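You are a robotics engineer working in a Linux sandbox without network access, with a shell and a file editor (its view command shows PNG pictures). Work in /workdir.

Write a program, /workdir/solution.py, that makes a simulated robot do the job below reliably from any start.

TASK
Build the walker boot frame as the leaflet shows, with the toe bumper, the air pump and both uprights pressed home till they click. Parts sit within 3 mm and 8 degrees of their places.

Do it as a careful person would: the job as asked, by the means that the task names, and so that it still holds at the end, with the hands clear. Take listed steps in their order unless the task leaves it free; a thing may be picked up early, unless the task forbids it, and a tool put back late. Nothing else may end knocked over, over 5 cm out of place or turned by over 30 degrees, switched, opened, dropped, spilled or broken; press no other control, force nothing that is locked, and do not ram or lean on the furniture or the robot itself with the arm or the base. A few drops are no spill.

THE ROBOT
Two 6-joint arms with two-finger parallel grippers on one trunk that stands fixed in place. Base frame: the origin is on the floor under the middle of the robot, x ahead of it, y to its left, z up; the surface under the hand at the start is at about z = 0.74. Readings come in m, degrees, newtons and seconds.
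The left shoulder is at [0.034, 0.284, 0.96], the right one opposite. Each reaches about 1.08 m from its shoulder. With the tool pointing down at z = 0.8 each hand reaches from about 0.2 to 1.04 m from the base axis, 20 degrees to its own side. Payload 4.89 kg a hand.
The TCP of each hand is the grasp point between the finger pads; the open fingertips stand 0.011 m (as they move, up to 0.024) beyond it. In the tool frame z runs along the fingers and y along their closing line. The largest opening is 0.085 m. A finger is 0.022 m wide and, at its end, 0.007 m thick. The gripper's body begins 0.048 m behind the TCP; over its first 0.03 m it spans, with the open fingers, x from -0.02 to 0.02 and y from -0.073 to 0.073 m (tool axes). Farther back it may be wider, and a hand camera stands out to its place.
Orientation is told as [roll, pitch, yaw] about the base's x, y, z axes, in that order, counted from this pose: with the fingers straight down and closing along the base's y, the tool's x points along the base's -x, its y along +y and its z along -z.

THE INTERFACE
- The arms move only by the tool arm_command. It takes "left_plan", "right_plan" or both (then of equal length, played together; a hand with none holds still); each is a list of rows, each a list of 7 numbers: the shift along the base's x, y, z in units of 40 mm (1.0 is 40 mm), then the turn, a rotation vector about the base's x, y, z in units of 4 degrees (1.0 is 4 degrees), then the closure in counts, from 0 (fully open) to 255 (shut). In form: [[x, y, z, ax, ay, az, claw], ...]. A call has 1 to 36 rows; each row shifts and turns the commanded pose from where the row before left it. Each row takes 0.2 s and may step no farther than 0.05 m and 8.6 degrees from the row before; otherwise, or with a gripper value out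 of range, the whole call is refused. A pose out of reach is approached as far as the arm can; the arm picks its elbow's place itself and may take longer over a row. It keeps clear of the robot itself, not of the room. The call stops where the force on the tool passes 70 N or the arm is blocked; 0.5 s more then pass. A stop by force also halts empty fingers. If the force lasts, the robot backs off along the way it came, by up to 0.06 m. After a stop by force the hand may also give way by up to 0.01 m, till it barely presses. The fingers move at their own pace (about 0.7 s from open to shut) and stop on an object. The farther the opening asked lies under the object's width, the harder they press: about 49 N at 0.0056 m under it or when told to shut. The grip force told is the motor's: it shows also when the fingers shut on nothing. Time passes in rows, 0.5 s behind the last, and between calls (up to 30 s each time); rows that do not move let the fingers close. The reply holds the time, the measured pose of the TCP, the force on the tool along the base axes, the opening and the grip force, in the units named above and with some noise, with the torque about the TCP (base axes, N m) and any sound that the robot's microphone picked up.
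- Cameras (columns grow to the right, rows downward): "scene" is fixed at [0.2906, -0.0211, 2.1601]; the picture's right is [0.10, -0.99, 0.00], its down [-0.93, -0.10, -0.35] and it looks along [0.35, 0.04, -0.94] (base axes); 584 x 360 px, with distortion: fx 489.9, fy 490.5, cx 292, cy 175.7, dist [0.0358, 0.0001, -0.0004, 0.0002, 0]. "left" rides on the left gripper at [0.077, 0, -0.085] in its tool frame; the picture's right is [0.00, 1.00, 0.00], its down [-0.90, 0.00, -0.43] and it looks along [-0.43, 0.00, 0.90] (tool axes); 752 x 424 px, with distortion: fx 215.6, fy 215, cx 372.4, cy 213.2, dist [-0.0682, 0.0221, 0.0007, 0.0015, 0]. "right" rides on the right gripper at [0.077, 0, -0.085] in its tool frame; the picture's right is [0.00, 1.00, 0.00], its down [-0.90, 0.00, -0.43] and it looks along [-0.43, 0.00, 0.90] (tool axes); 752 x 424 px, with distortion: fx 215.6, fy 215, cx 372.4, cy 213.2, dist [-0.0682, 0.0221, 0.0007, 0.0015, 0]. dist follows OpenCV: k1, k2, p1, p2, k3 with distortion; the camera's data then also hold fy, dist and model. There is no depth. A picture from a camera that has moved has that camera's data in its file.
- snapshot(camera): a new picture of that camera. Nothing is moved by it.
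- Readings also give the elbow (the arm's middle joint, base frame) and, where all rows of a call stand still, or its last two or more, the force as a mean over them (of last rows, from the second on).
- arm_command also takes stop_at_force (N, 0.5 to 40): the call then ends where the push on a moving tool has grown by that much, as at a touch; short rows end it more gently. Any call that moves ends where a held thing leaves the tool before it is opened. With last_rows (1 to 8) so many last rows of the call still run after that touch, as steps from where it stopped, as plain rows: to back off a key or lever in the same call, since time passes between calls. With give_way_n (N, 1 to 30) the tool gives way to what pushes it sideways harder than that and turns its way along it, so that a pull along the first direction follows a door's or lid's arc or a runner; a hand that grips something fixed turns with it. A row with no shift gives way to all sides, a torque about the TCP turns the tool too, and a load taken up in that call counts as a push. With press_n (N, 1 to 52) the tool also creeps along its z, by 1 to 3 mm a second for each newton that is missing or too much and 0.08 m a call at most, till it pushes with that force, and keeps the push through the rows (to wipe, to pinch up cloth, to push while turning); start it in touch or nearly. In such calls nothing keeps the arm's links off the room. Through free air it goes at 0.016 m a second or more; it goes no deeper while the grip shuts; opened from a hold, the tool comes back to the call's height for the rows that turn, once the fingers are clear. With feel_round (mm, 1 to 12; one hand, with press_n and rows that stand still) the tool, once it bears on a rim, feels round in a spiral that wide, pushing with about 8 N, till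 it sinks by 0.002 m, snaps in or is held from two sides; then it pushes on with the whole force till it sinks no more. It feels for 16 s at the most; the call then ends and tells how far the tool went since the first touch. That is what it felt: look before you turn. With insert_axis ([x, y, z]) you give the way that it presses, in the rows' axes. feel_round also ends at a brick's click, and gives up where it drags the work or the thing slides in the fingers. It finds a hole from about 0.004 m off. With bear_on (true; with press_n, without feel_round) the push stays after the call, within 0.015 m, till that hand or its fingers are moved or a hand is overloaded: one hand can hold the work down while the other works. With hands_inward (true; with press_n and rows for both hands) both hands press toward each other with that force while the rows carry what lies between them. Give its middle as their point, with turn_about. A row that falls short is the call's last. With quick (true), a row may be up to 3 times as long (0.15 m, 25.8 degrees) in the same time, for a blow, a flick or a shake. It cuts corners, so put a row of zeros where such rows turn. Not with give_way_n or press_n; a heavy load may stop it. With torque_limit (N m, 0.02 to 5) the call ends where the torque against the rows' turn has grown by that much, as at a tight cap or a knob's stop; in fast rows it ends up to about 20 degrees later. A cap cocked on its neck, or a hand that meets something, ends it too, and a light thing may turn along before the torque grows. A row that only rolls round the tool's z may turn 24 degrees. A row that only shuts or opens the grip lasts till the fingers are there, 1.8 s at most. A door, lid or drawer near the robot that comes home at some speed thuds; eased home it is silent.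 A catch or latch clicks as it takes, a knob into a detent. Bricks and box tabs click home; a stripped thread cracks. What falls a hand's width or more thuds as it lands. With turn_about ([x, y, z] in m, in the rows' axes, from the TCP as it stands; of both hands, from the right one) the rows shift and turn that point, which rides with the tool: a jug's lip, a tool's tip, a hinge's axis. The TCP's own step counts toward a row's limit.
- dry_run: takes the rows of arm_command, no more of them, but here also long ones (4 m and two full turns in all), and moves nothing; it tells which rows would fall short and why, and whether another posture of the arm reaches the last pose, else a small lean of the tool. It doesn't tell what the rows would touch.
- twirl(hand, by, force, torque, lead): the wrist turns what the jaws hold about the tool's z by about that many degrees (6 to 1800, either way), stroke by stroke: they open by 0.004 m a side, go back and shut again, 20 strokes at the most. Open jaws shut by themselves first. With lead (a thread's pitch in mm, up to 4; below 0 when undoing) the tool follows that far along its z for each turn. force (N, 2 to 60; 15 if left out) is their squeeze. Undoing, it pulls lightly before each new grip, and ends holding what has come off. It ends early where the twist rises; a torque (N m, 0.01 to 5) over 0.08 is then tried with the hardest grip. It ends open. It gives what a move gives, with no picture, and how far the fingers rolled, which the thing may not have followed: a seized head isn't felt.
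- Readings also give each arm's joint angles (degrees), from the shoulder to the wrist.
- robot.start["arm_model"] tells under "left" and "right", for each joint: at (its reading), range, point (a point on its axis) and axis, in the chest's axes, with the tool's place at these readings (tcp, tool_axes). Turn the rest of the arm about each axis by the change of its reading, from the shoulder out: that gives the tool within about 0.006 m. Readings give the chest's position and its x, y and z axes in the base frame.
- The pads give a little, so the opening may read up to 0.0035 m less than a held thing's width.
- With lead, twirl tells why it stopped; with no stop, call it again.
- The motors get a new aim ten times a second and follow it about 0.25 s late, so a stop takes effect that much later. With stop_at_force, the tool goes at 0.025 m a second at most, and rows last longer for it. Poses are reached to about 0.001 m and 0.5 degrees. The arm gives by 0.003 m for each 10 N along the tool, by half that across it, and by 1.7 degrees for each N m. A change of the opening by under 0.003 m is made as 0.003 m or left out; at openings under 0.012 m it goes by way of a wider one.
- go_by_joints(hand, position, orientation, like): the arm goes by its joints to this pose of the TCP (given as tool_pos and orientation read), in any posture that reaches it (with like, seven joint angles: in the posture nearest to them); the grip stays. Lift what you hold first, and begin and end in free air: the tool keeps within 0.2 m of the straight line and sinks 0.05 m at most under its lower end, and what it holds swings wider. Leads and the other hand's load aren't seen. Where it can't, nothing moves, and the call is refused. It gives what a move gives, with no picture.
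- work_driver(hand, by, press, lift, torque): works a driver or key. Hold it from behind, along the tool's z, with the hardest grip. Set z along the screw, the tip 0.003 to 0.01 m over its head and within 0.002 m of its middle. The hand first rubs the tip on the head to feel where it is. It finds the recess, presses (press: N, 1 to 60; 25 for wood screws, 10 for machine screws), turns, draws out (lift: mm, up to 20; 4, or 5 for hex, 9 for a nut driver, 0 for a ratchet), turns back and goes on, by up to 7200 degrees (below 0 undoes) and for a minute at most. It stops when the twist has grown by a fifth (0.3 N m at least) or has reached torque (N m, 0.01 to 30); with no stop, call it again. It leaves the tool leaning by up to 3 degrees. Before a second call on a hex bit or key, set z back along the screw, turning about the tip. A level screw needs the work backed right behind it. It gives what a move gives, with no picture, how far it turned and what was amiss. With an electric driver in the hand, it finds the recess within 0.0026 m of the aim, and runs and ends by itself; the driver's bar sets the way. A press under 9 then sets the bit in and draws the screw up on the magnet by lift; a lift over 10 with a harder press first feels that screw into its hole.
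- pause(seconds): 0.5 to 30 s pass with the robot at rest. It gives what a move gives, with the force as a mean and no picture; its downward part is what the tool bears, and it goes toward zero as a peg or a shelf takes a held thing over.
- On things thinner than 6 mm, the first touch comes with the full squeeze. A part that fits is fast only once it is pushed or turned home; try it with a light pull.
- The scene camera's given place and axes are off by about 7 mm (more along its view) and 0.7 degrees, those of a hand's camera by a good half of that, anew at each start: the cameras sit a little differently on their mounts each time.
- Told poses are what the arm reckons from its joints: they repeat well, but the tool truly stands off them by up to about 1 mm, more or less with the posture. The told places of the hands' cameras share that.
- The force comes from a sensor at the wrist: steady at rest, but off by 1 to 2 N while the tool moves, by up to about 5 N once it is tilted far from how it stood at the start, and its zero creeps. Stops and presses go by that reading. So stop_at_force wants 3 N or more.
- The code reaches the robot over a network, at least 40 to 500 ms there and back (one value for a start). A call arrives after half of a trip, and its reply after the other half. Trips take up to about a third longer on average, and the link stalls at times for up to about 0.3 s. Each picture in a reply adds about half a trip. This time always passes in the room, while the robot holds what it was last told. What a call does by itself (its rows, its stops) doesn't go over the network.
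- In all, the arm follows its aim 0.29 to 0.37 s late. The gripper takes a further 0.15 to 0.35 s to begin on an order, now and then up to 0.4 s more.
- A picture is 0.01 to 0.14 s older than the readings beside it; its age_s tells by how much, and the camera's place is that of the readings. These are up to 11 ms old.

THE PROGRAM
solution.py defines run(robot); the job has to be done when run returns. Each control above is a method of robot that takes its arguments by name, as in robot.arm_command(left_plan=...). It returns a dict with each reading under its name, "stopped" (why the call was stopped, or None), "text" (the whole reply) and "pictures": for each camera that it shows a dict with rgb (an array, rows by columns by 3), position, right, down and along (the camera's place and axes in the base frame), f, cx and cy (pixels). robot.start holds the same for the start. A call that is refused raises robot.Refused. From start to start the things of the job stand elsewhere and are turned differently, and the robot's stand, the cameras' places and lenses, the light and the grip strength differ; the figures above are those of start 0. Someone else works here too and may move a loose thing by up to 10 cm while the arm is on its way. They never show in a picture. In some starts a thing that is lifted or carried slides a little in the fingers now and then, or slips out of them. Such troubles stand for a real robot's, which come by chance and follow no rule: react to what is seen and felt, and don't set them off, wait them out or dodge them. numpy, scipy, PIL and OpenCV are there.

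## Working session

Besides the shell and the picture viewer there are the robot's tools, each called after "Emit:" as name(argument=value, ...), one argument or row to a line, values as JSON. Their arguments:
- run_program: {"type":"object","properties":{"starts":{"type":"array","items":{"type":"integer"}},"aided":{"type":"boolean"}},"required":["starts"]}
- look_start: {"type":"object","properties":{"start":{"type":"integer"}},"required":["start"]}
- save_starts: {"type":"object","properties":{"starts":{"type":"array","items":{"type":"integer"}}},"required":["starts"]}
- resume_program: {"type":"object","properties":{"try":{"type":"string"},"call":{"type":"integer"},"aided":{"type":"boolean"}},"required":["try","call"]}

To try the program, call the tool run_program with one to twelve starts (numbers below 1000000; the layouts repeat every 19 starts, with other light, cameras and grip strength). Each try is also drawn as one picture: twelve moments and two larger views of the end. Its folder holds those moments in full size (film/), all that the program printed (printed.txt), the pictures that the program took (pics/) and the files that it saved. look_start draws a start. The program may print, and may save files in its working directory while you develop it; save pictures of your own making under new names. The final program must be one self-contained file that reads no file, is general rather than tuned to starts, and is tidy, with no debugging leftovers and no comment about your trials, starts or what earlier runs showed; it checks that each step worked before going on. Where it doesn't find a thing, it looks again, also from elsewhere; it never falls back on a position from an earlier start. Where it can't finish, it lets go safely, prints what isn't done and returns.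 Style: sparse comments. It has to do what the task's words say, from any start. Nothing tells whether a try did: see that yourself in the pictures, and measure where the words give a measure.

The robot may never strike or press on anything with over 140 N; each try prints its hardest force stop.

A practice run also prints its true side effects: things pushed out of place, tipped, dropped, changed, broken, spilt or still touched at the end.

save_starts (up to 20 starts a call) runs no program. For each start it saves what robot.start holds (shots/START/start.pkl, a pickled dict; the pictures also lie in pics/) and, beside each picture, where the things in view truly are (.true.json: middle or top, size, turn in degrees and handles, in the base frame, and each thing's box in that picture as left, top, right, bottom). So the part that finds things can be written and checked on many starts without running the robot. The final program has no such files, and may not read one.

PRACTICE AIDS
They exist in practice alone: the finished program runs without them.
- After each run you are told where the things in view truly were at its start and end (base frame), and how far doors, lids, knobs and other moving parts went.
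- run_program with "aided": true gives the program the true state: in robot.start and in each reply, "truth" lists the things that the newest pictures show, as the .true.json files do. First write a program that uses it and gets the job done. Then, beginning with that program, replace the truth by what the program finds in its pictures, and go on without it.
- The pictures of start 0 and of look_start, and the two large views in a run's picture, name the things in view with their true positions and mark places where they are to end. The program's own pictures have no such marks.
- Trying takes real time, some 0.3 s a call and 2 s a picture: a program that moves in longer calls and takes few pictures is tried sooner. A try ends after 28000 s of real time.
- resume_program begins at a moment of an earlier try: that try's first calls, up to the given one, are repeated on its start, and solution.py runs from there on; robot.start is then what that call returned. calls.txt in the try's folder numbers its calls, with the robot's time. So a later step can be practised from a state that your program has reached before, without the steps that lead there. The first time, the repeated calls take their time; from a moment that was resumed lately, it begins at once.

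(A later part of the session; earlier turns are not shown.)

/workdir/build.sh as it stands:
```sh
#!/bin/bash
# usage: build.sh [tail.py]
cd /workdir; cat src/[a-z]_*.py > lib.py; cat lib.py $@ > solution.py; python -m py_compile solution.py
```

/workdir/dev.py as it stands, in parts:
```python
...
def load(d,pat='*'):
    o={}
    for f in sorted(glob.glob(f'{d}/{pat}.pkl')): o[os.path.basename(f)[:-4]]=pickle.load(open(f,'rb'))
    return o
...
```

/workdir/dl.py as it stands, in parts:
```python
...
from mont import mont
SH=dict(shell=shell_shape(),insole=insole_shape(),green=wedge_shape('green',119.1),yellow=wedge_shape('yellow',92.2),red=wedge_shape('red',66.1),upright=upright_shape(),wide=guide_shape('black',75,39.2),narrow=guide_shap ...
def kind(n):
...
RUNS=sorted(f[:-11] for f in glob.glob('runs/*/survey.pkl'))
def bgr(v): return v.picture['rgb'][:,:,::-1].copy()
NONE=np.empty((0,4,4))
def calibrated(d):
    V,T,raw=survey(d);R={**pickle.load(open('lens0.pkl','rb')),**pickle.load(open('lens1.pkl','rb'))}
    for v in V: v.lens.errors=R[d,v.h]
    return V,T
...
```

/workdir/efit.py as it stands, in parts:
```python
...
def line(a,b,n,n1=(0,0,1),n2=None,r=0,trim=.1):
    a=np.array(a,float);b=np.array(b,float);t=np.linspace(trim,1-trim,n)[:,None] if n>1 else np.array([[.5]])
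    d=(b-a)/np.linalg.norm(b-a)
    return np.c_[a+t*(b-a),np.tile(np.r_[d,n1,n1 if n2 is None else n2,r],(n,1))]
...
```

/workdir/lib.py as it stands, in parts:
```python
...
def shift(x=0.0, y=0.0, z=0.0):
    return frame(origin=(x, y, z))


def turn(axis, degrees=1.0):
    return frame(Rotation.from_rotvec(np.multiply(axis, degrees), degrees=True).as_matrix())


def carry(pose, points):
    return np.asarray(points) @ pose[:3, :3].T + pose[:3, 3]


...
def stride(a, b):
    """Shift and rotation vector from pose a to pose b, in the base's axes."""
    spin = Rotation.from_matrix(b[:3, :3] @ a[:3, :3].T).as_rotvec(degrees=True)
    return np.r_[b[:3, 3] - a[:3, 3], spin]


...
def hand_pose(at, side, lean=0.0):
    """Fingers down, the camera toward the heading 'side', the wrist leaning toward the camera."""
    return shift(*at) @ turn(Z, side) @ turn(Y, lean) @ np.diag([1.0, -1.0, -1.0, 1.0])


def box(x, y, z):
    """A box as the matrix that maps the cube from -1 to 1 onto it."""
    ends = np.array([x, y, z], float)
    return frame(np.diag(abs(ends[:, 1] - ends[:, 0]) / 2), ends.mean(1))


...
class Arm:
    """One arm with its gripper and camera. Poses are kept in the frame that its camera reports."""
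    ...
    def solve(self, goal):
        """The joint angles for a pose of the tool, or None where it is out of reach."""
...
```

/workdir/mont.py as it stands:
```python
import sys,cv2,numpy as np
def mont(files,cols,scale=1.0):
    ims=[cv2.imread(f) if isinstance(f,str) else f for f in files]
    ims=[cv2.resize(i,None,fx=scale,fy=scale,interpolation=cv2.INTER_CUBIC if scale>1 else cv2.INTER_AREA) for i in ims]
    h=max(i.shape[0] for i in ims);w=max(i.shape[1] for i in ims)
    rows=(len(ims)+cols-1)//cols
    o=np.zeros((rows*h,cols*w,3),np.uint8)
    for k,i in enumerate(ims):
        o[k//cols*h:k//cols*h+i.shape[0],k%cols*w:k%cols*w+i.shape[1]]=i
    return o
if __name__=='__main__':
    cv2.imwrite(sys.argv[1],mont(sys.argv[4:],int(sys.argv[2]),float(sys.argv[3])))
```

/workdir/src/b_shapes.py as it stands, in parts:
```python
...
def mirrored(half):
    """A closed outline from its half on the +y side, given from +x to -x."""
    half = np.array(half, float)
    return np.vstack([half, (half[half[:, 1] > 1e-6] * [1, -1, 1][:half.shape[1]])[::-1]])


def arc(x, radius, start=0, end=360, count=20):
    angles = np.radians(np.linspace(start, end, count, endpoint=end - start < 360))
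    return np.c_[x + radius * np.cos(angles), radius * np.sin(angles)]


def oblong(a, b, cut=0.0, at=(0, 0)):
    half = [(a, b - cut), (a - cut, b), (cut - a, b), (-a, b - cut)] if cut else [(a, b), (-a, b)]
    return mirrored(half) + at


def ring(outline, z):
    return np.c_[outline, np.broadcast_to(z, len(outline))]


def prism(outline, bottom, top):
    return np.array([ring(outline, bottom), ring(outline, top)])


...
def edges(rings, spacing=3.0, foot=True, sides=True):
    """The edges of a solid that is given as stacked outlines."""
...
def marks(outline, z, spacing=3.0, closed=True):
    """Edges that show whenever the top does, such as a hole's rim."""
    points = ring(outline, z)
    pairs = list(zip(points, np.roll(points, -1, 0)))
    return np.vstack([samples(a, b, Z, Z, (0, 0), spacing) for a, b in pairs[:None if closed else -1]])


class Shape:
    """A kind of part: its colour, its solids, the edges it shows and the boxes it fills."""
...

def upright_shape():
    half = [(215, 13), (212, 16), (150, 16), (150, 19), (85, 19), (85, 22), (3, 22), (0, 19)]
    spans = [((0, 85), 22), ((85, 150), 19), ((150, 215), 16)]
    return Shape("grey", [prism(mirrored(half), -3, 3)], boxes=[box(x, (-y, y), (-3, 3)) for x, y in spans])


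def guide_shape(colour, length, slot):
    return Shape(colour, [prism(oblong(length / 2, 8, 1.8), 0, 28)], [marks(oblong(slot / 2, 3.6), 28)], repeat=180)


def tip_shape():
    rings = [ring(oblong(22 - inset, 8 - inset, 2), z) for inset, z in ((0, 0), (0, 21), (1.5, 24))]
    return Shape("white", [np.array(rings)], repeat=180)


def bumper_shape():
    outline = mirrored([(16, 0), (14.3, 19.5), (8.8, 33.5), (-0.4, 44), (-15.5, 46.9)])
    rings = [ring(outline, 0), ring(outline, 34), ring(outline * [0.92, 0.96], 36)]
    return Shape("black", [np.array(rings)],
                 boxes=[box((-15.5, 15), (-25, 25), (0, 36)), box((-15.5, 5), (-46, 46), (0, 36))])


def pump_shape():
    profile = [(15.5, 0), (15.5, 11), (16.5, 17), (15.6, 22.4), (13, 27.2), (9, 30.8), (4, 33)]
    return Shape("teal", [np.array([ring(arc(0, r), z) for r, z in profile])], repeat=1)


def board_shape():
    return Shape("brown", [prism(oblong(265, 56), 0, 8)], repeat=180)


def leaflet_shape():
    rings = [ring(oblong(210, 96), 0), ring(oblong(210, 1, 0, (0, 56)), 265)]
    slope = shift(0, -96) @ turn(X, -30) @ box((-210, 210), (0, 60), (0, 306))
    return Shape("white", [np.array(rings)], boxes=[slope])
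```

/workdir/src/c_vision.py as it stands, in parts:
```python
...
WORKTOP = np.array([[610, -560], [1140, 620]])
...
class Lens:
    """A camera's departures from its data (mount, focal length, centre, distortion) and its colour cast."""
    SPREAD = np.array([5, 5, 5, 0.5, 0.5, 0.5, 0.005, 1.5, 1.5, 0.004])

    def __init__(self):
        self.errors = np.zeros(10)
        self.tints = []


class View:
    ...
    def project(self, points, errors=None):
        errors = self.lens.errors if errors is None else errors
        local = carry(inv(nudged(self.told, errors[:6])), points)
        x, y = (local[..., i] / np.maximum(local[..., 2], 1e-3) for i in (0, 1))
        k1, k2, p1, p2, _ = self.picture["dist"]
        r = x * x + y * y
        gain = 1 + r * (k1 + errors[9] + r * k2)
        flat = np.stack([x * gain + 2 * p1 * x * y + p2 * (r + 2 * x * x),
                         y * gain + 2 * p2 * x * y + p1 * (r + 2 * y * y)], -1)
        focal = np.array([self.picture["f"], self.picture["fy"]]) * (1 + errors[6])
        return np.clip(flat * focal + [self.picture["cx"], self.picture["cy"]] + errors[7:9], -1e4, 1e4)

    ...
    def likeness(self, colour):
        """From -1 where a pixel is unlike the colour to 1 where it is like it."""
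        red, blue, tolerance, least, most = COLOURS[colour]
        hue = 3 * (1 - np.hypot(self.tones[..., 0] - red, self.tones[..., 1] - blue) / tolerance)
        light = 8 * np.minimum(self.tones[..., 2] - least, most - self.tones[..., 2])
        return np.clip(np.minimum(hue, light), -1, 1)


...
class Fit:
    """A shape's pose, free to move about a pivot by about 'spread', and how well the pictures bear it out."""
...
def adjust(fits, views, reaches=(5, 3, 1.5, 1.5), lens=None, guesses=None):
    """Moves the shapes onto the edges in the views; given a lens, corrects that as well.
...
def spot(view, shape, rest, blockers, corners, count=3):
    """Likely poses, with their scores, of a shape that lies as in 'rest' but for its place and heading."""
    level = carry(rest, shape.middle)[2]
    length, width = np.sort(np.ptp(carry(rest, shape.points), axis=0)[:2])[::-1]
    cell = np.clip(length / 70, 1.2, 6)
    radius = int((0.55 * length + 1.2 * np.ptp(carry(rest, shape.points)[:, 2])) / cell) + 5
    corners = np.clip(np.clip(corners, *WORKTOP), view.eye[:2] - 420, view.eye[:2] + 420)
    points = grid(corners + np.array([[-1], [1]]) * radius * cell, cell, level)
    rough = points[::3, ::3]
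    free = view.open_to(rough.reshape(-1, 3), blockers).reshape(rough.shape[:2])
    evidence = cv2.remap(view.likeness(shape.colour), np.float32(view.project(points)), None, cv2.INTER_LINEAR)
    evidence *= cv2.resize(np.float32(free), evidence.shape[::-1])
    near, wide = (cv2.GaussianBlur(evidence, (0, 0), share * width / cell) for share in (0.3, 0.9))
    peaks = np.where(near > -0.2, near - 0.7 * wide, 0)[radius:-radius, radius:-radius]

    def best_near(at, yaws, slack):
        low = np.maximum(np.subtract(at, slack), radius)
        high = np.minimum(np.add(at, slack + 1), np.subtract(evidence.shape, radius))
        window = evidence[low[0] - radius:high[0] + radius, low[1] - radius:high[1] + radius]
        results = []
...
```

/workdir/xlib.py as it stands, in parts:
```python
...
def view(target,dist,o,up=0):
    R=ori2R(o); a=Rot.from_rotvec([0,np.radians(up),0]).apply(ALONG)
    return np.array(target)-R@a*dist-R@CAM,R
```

View /workdir/v/a.png

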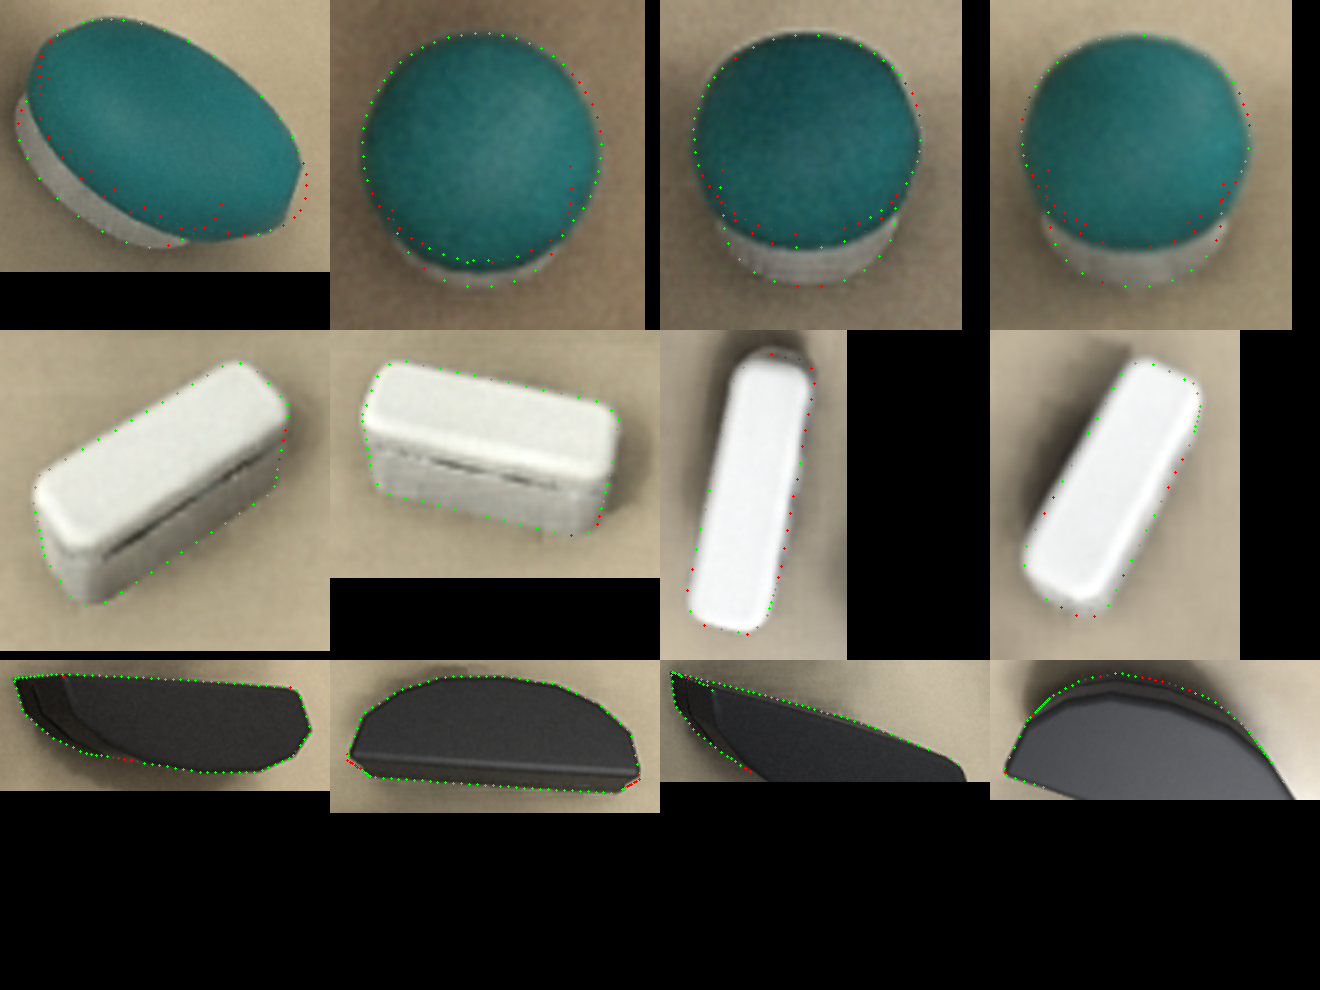

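```bash
cd /workdir && python - <<'E'
import pickle,cv2,numpy as np
from mont import mont
o=[]
for n in('bump_u0','bump_u1','bump_u2','bump_u3','pump_u0','pump_u2'):
    im=pickle.load(open(f'runs/005_start0/{n}.pkl','rb'))['pic']['rgb'][:,:,::-1]
    im=im[70:290,250:500][::-1,::-1];o.append((255*(im/255.)**.55).astype(np.uint8))
cv2.imwrite('v/a.png',mont(o,3,2))
E
```

```text
(no output)
```

View /workdir/v/a.png

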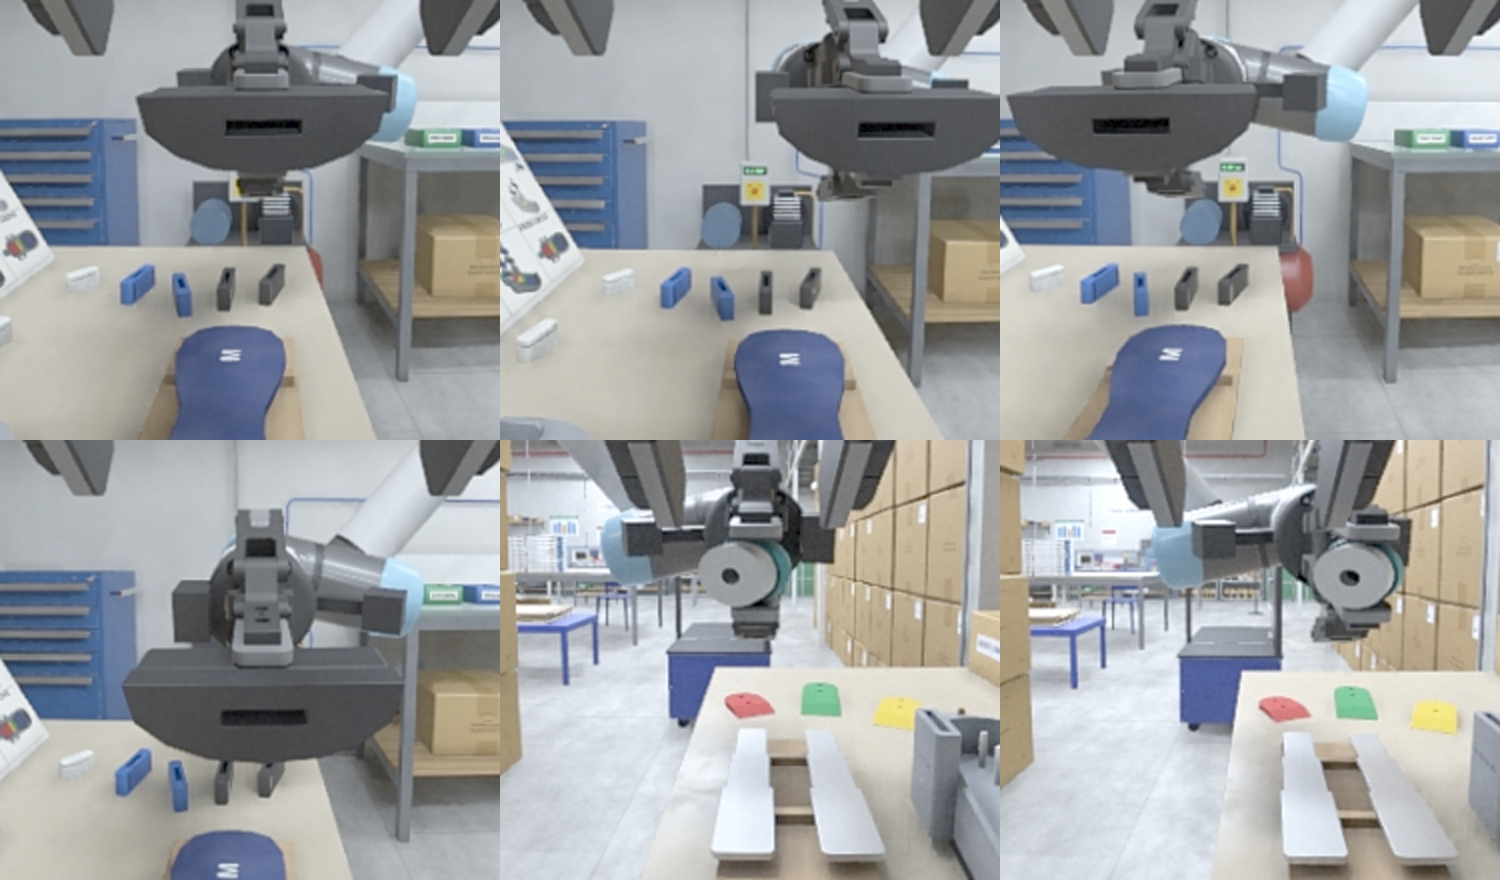

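```bash
cd /workdir && python - <<'E'
import re
s=open('src/b_shapes.py').read()
def sub(name,new):
    global s
    s,n=re.subn(r'def %s\(.*?\n\n\n'%name,lambda m:new.strip('\n')+'\n\n\n',s,1,re.S);assert n
sub('tip_shape','''
def tip_shape():
    profile = [(0, 0), (0, 22), (0.3, 23), (1, 23.7), (2, 24)]
    rings = [ring(oblong(21.5 - inset, 7.6 - inset, 2.6), z) for inset, z in profile]
    return Shape("white", [np.array(rings)], repeat=180)
''')
sub('bumper_shape','''
def bumper_shape():
    outline = mirrored([(16, 0), (14.3, 19.5), (8.5, 33.5), (-0.8, 44), (-15.5, 46.6)])
    rings = [ring(outline, 0), ring(outline, 22), ring(outline * [0.96, 0.985], 34), ring(outline * [0.88, 0.96], 36)]
    return Shape("black", [np.array(rings)],
                 boxes=[box((-15.5, 15), (-25, 25), (0, 36)), box((-15.5, 5), (-46, 46), (0, 36))])
''')
sub('pump_shape','''
def pump_shape():
    slopes = np.radians(np.linspace(-25, 80, 8))
    profile = [(15.1, 0), *zip(18.6 * np.cos(slopes), 21.2 + 13.2 * np.sin(slopes))]
    solid = np.array([ring(arc(0, radius, count=24), z) for radius, z in profile])
    lines = edges(solid)
    return Shape("teal", [solid], lines=[lines[(lines[:, 2] < 0.1) | (lines[:, 2] > 16)]],
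                 boxes=[box((-15, 15), (-15, 15), (0, 33.5))], repeat=1)
''')
sub('upright_shape','''
def upright_shape():
    half = [(215, 12.6), (211, 15.8), (150, 15.8), (150, 18.8), (85, 18.8), (85, 21.8), (4, 21.8), (0, 18.6)]
    spans = [((0, 85), 22), ((85, 150), 19), ((150, 215), 16)]
    return Shape("grey", [prism(mirrored(half), -2.8, 2.8)], boxes=[box(x, (-y, y), (-3, 3)) for x, y in spans])
''')
sub('guide_shape','''
def guide_shape(colour, length, slot):
    body = prism(oblong(length / 2 - 0.4, 7.8, 1.9), 0, 28)
    return Shape(colour, [body], [marks(oblong(slot / 2, 3.6), 28)], repeat=180)
''')
open('src/b_shapes.py','w').write(s)
E
./build.sh; cat > r2.py <<'E'
from dl import *
class Rig: pass
rig=Rig();rig.reply=pickle.load(open('shots/0/start.pkl','rb'));A={h:Arm(rig,h) for h in('left','right')}
tests={'i':('left',[((-3,0,z),180,0) for z in(50,120)]),'g':('left',[((-47-22,61,z),180,40) for z in(130,300)]),'u':('left',[((-47,61,z),-90,45) for z in(140,250)]),'b':('right',[((146,0,z),-90,15) for z in(65,130)]),'h':('right',[((90,0,z),-60,25) for z in(55,130)])}
for yaw in(-70,-78,-86,-94):
    print(yaw)
    for y in(40,65,90,115):
        o=[]
        for x in(850,865,880,895,910,925,940):
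            S=shift(x,y,740)@turn(Z,yaw);o.append(''.join(k for k,(h,L) in tests.items() if any(A[h].solve(S@hand_pose(*a)) is None for a in L)).ljust(5,'.'))
        print('  ',y,*o)
v=calibrated('runs/007_start2');V,T=v;v=[v for v in V if v.tag=='survey'][5];P=[P for k,P in T if k=='leaflet'][0]
print([(round(sc,2),stride(P,Q).round()) for sc,Q in spot(v,SH['leaflet'],shift(0,0,740),NONE,WORKTOP)])
im=bgr(v)
for a in SH['leaflet'].edges[:,:3]: cv2.circle(im,tuple(v.project(carry(P,a)).astype(int).tolist()),1,(0,0,255))
v=[v for v in V if v.tag=='survey'][1];im2=bgr(v)
for a in SH['leaflet'].edges[:,:3]: cv2.circle(im2,tuple(v.project(carry(P,a)).astype(int).tolist()),1,(0,0,255))
cv2.imwrite('v/a.png',mont([im[::-1,::-1],im2[::-1,::-1]],2))
E
python r2.py
```

```text
-70
   40 ..... ..... ..... i.... i.... i.... ib...
   65 ..... ..... ..... ..... i.... ib... ib...
   90 ..... ..... ..... ..... ib... ib... ibh..
   115 ..... ..... ..... ..... b.... ibh.. ibh..
-78
   40 ..... ..... ..... i.... i.... ig... ig...
   65 ..... ..... ..... ..... i.... ig... igb..
   90 ..... ..... ..... ..... i.... ig... igb..
   115 ..... ..... ..... ..... ..... igb.. igb..
-86
   40 ..... ..... ..... ig... ig... ig... ig...
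   65 ..... ..... ..... g.... ig... ig... ig...
   90 ..... ..... ..... g.... ig... ig... ig...
   115 ..... ..... ..... g.... g.... ig... igb..
-94
   40 g.... g.... g.... ig... ig... ig... ig...
   65 g.... g.... g.... g.... ig... ig... ig...
   90 ..... g.... g.... g.... ig... ig... ig...
   115 ..... g.... g.... g.... g.... ig... ig...
[(np.float32(0.43), array([ -90.,    2.,    0.,   -0.,   -0., -176.])), (np.float32(0.25), array([-132.,    2.,    0.,    0.,    0.,   19.])), (np.float32(0.14), array([  0., 212.,   0.,   0.,   0., 173.])), (np.float32(0.13), array([-30., 290.,   0.,   0.,   0., -17.]))]<stdin>:5: DeprecationWarning: 'count' is passed as positional argument
```

View /workdir/v/a.png

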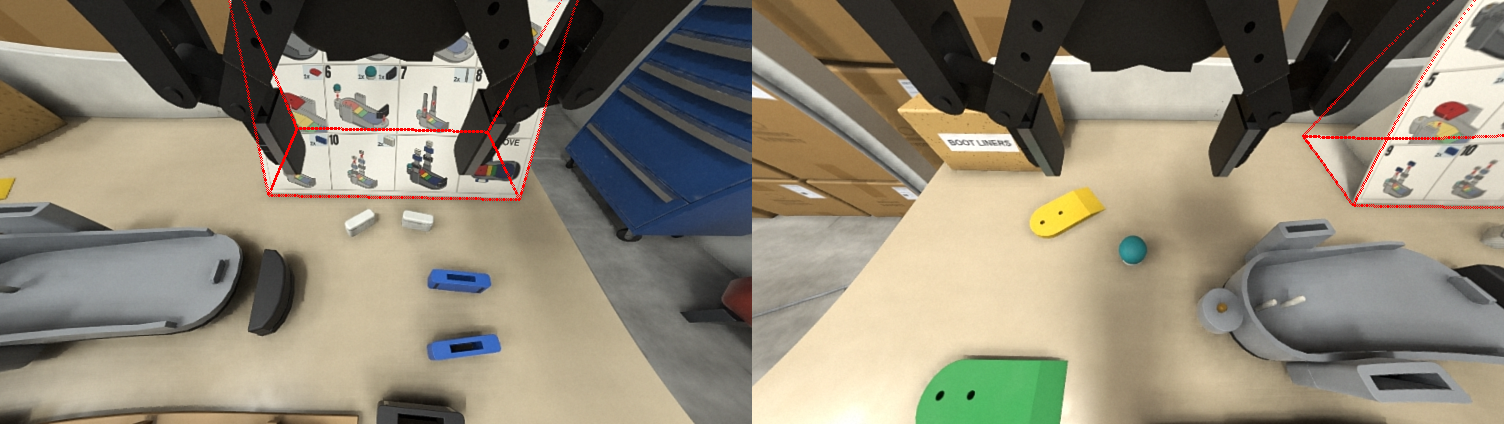

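```bash
cd /workdir && python - <<'E'
import re
s=open('src/b_shapes.py').read()
def sub(name,new):
    global s
    s,n=re.subn(r'def %s\(.*?\n\n\n'%name,lambda m:new.strip('\n')+'\n\n\n',s,count=1,flags=re.S);assert n
sub('leaflet_shape','''
def leaflet_shape():
    """Known by the foot of its leaning face."""
    foot = np.array([ring(oblong(210, 15), 0), ring(oblong(210, 1, 0, (0, 15)), 50)])
    card = shift(0, -15) @ turn(X, -30) @ box((-210, 210), (0, 60), (0, 306))
    lines = edges(foot, 6)
    return Shape("white", [foot], lines=[lines[(lines[:, 1] < -14.9) | (abs(lines[:, 5]) > 0.5)]], boxes=[card])
''')
sub('board_shape','''
def board_shape():
    ribs = [box(x, (-54, 54), (8, 17.5)) for x in ((-215, -85), (75, 225))]
    return Shape("brown navy grey", [prism(oblong(265, 56), 0, 8)], boxes=[box((-265, 265), (-56, 56), (0, 8)), *ribs],
                 repeat=180)
''')
open('src/b_shapes.py','w').write(s)
s=open('src/c_vision.py').read()
s=s.replace('''    evidence = cv2.remap(view.likeness(shape.colour), np.float32(view.project(points)), None, cv2.INTER_LINEAR)
''','''    likeness = np.max([view.likeness(colour) for colour in shape.colour.split()], 0)
    evidence = cv2.remap(likeness, np.float32(view.project(points)), None, cv2.INTER_LINEAR)
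''').replace("SPREAD = np.array([5, 5, 5, 0.5, 0.5, 0.5, 0.005, 1.5, 1.5, 0.004])","SPREAD = np.array([5, 5, 5, 0.5, 0.5, 0.5, 0.003, 0.7, 0.7, 0.003])").replace('''[self.picture["cx"], self.picture["cy"]] + errors[7:9], -1e4, 1e4)''','''centre + errors[7:9], -1e4, 1e4)''').replace('''        return np.clip(flat * focal''','''        centre = np.array([self.picture["cx"], self.picture["cy"]]) - 0.5
        return np.clip(flat * focal''')
open('src/c_vision.py','w').write(s)
E
./build.sh; python - <<'E'
from dl import *
import pickle
for f in('lens0.pkl','lens1.pkl'):
    R=pickle.load(open(f,'rb'))
    for k in R: R[k][7:9]+=.5
    pickle.dump(R,open(f,'wb'))
o=[]
for d in RUNS:
    V,T=calibrated(d);S=[v for v in V if v.tag=='survey'];r=[]
    for k in('leaflet','board'):
        bl=np.concatenate([P@SH[k2].boxes for k2,P in T if k2 in(('shell',) if k=='leaflet' else('shell',))]);bl2=np.concatenate([P@SH[k2].boxes for k2,P in T if k2 in('shell','insole','upright')])
        P0=[P for k2,P in T if k2==k][0]@shift(0,-81.5*(k=='leaflet'));c=[]
        for v in S:
            for sc,P in spot(v,SH[k],shift(0,0,740),bl,WORKTOP,2):
                f=adjust([Fit(SH[k],P,(5,5,.5,.1,.1,3),bl2)],[v]);c.append((round(float(sc+f.support),2),round(float(sc),2),f.seen,stride(P0,f.pose)[[0,1,5]].round().tolist()))
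        r+=sorted(c)[::-1][:2]
    print(r)
d=RUNS[0];V,T=calibrated(d);B=[P for k,P in T if k=='board'][0]
for v in [v for v in V if v.tag=='survey'][3:4]+[v for v in V if v.tag=='cal'][7:9]:
    X_,Y_=np.meshgrid(np.arange(-280,280,.5),np.arange(70,-70,-.5));im=cv2.remap(bgr(v),np.float32(v.project(carry(B,np.stack([X_,Y_,X_*0+17.5],-1)))),None,cv2.INTER_CUBIC)
    for x in range(-260,280,20): cv2.putText(im,str(x),(int((x+280)*2)-8,10),0,.33,(0,255,255));cv2.line(im,((x+280)*2,12),((x+280)*2,20),(0,0,255))
    o.append(im)
cv2.imwrite('v/a.png',mont(o,1))
E
```

```text
[(1.31, 0.33, 71, [4.0, -7.0, -1.0]), (1.29, 0.38, 87, [4.0, -3.0, -1.0]), (1.55, 0.76, 278, [-0.0, -0.0, -180.0]), (1.55, 0.76, 278, [-0.0, -0.0, -180.0])]
[(1.26, 0.37, 90, [2.0, 1.0, 0.0]), (1.26, 0.36, 90, [2.0, 1.0, 0.0]), (1.53, 0.69, 259, [-0.0, 2.0, 180.0]), (1.53, 0.69, 259, [-0.0, 2.0, 180.0])]
[(1.39, 0.41, 90, [2.0, -1.0, -0.0]), (1.38, 0.4, 90, [2.0, -1.0, -0.0]), (1.37, 0.73, 278, [1.0, 0.0, 180.0]), (1.37, 0.73, 278, [1.0, 0.0, 180.0])]
[(1.3, 0.33, 82, [4.0, 3.0, 0.0]), (1.29, 0.32, 82, [4.0, 3.0, 0.0]), (1.48, 0.71, 275, [0.0, 1.0, 180.0]), (1.48, 0.71, 275, [0.0, 1.0, 180.0])]
[(1.33, 0.36, 87, [4.0, -6.0, -0.0]), (1.32, 0.36, 87, [4.0, -6.0, -0.0]), (1.51, 0.81, 276, [-0.0, -6.0, 180.0]), (1.51, 0.81, 276, [-0.0, -6.0, 180.0])]
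[(1.31, 0.32, 71, [7.0, -10.0, -1.0]), (1.27, 0.31, 73, [5.0, -5.0, -0.0]), (1.58, 0.83, 260, [1.0, -1.0, -180.0]), (1.58, 0.83, 260, [1.0, -1.0, -180.0])]
[(1.33, 0.36, 90, [4.0, 4.0, -0.0]), (1.28, 0.3, 79, [3.0, -10.0, -0.0]), (1.58, 0.8, 247, [0.0, 0.0, 180.0]), (1.58, 0.8, 247, [0.0, 0.0, 180.0])]
[(1.32, 0.33, 80, [4.0, 5.0, 0.0]), (1.3, 0.31, 80, [4.0, 5.0, 0.0]), (1.5, 0.68, 274, [-0.0, 1.0, 180.0]), (1.5, 0.68, 274, [-0.0, 1.0, 180.0])]
[(1.34, 0.39, 84, [5.0, -6.0, 0.0]), (1.34, 0.38, 84, [5.0, -6.0, 0.0]), (1.54, 0.82, 271, [-1.0, -0.0, -180.0]), (1.54, 0.82, 271, [-1.0, -0.0, -180.0])]
```

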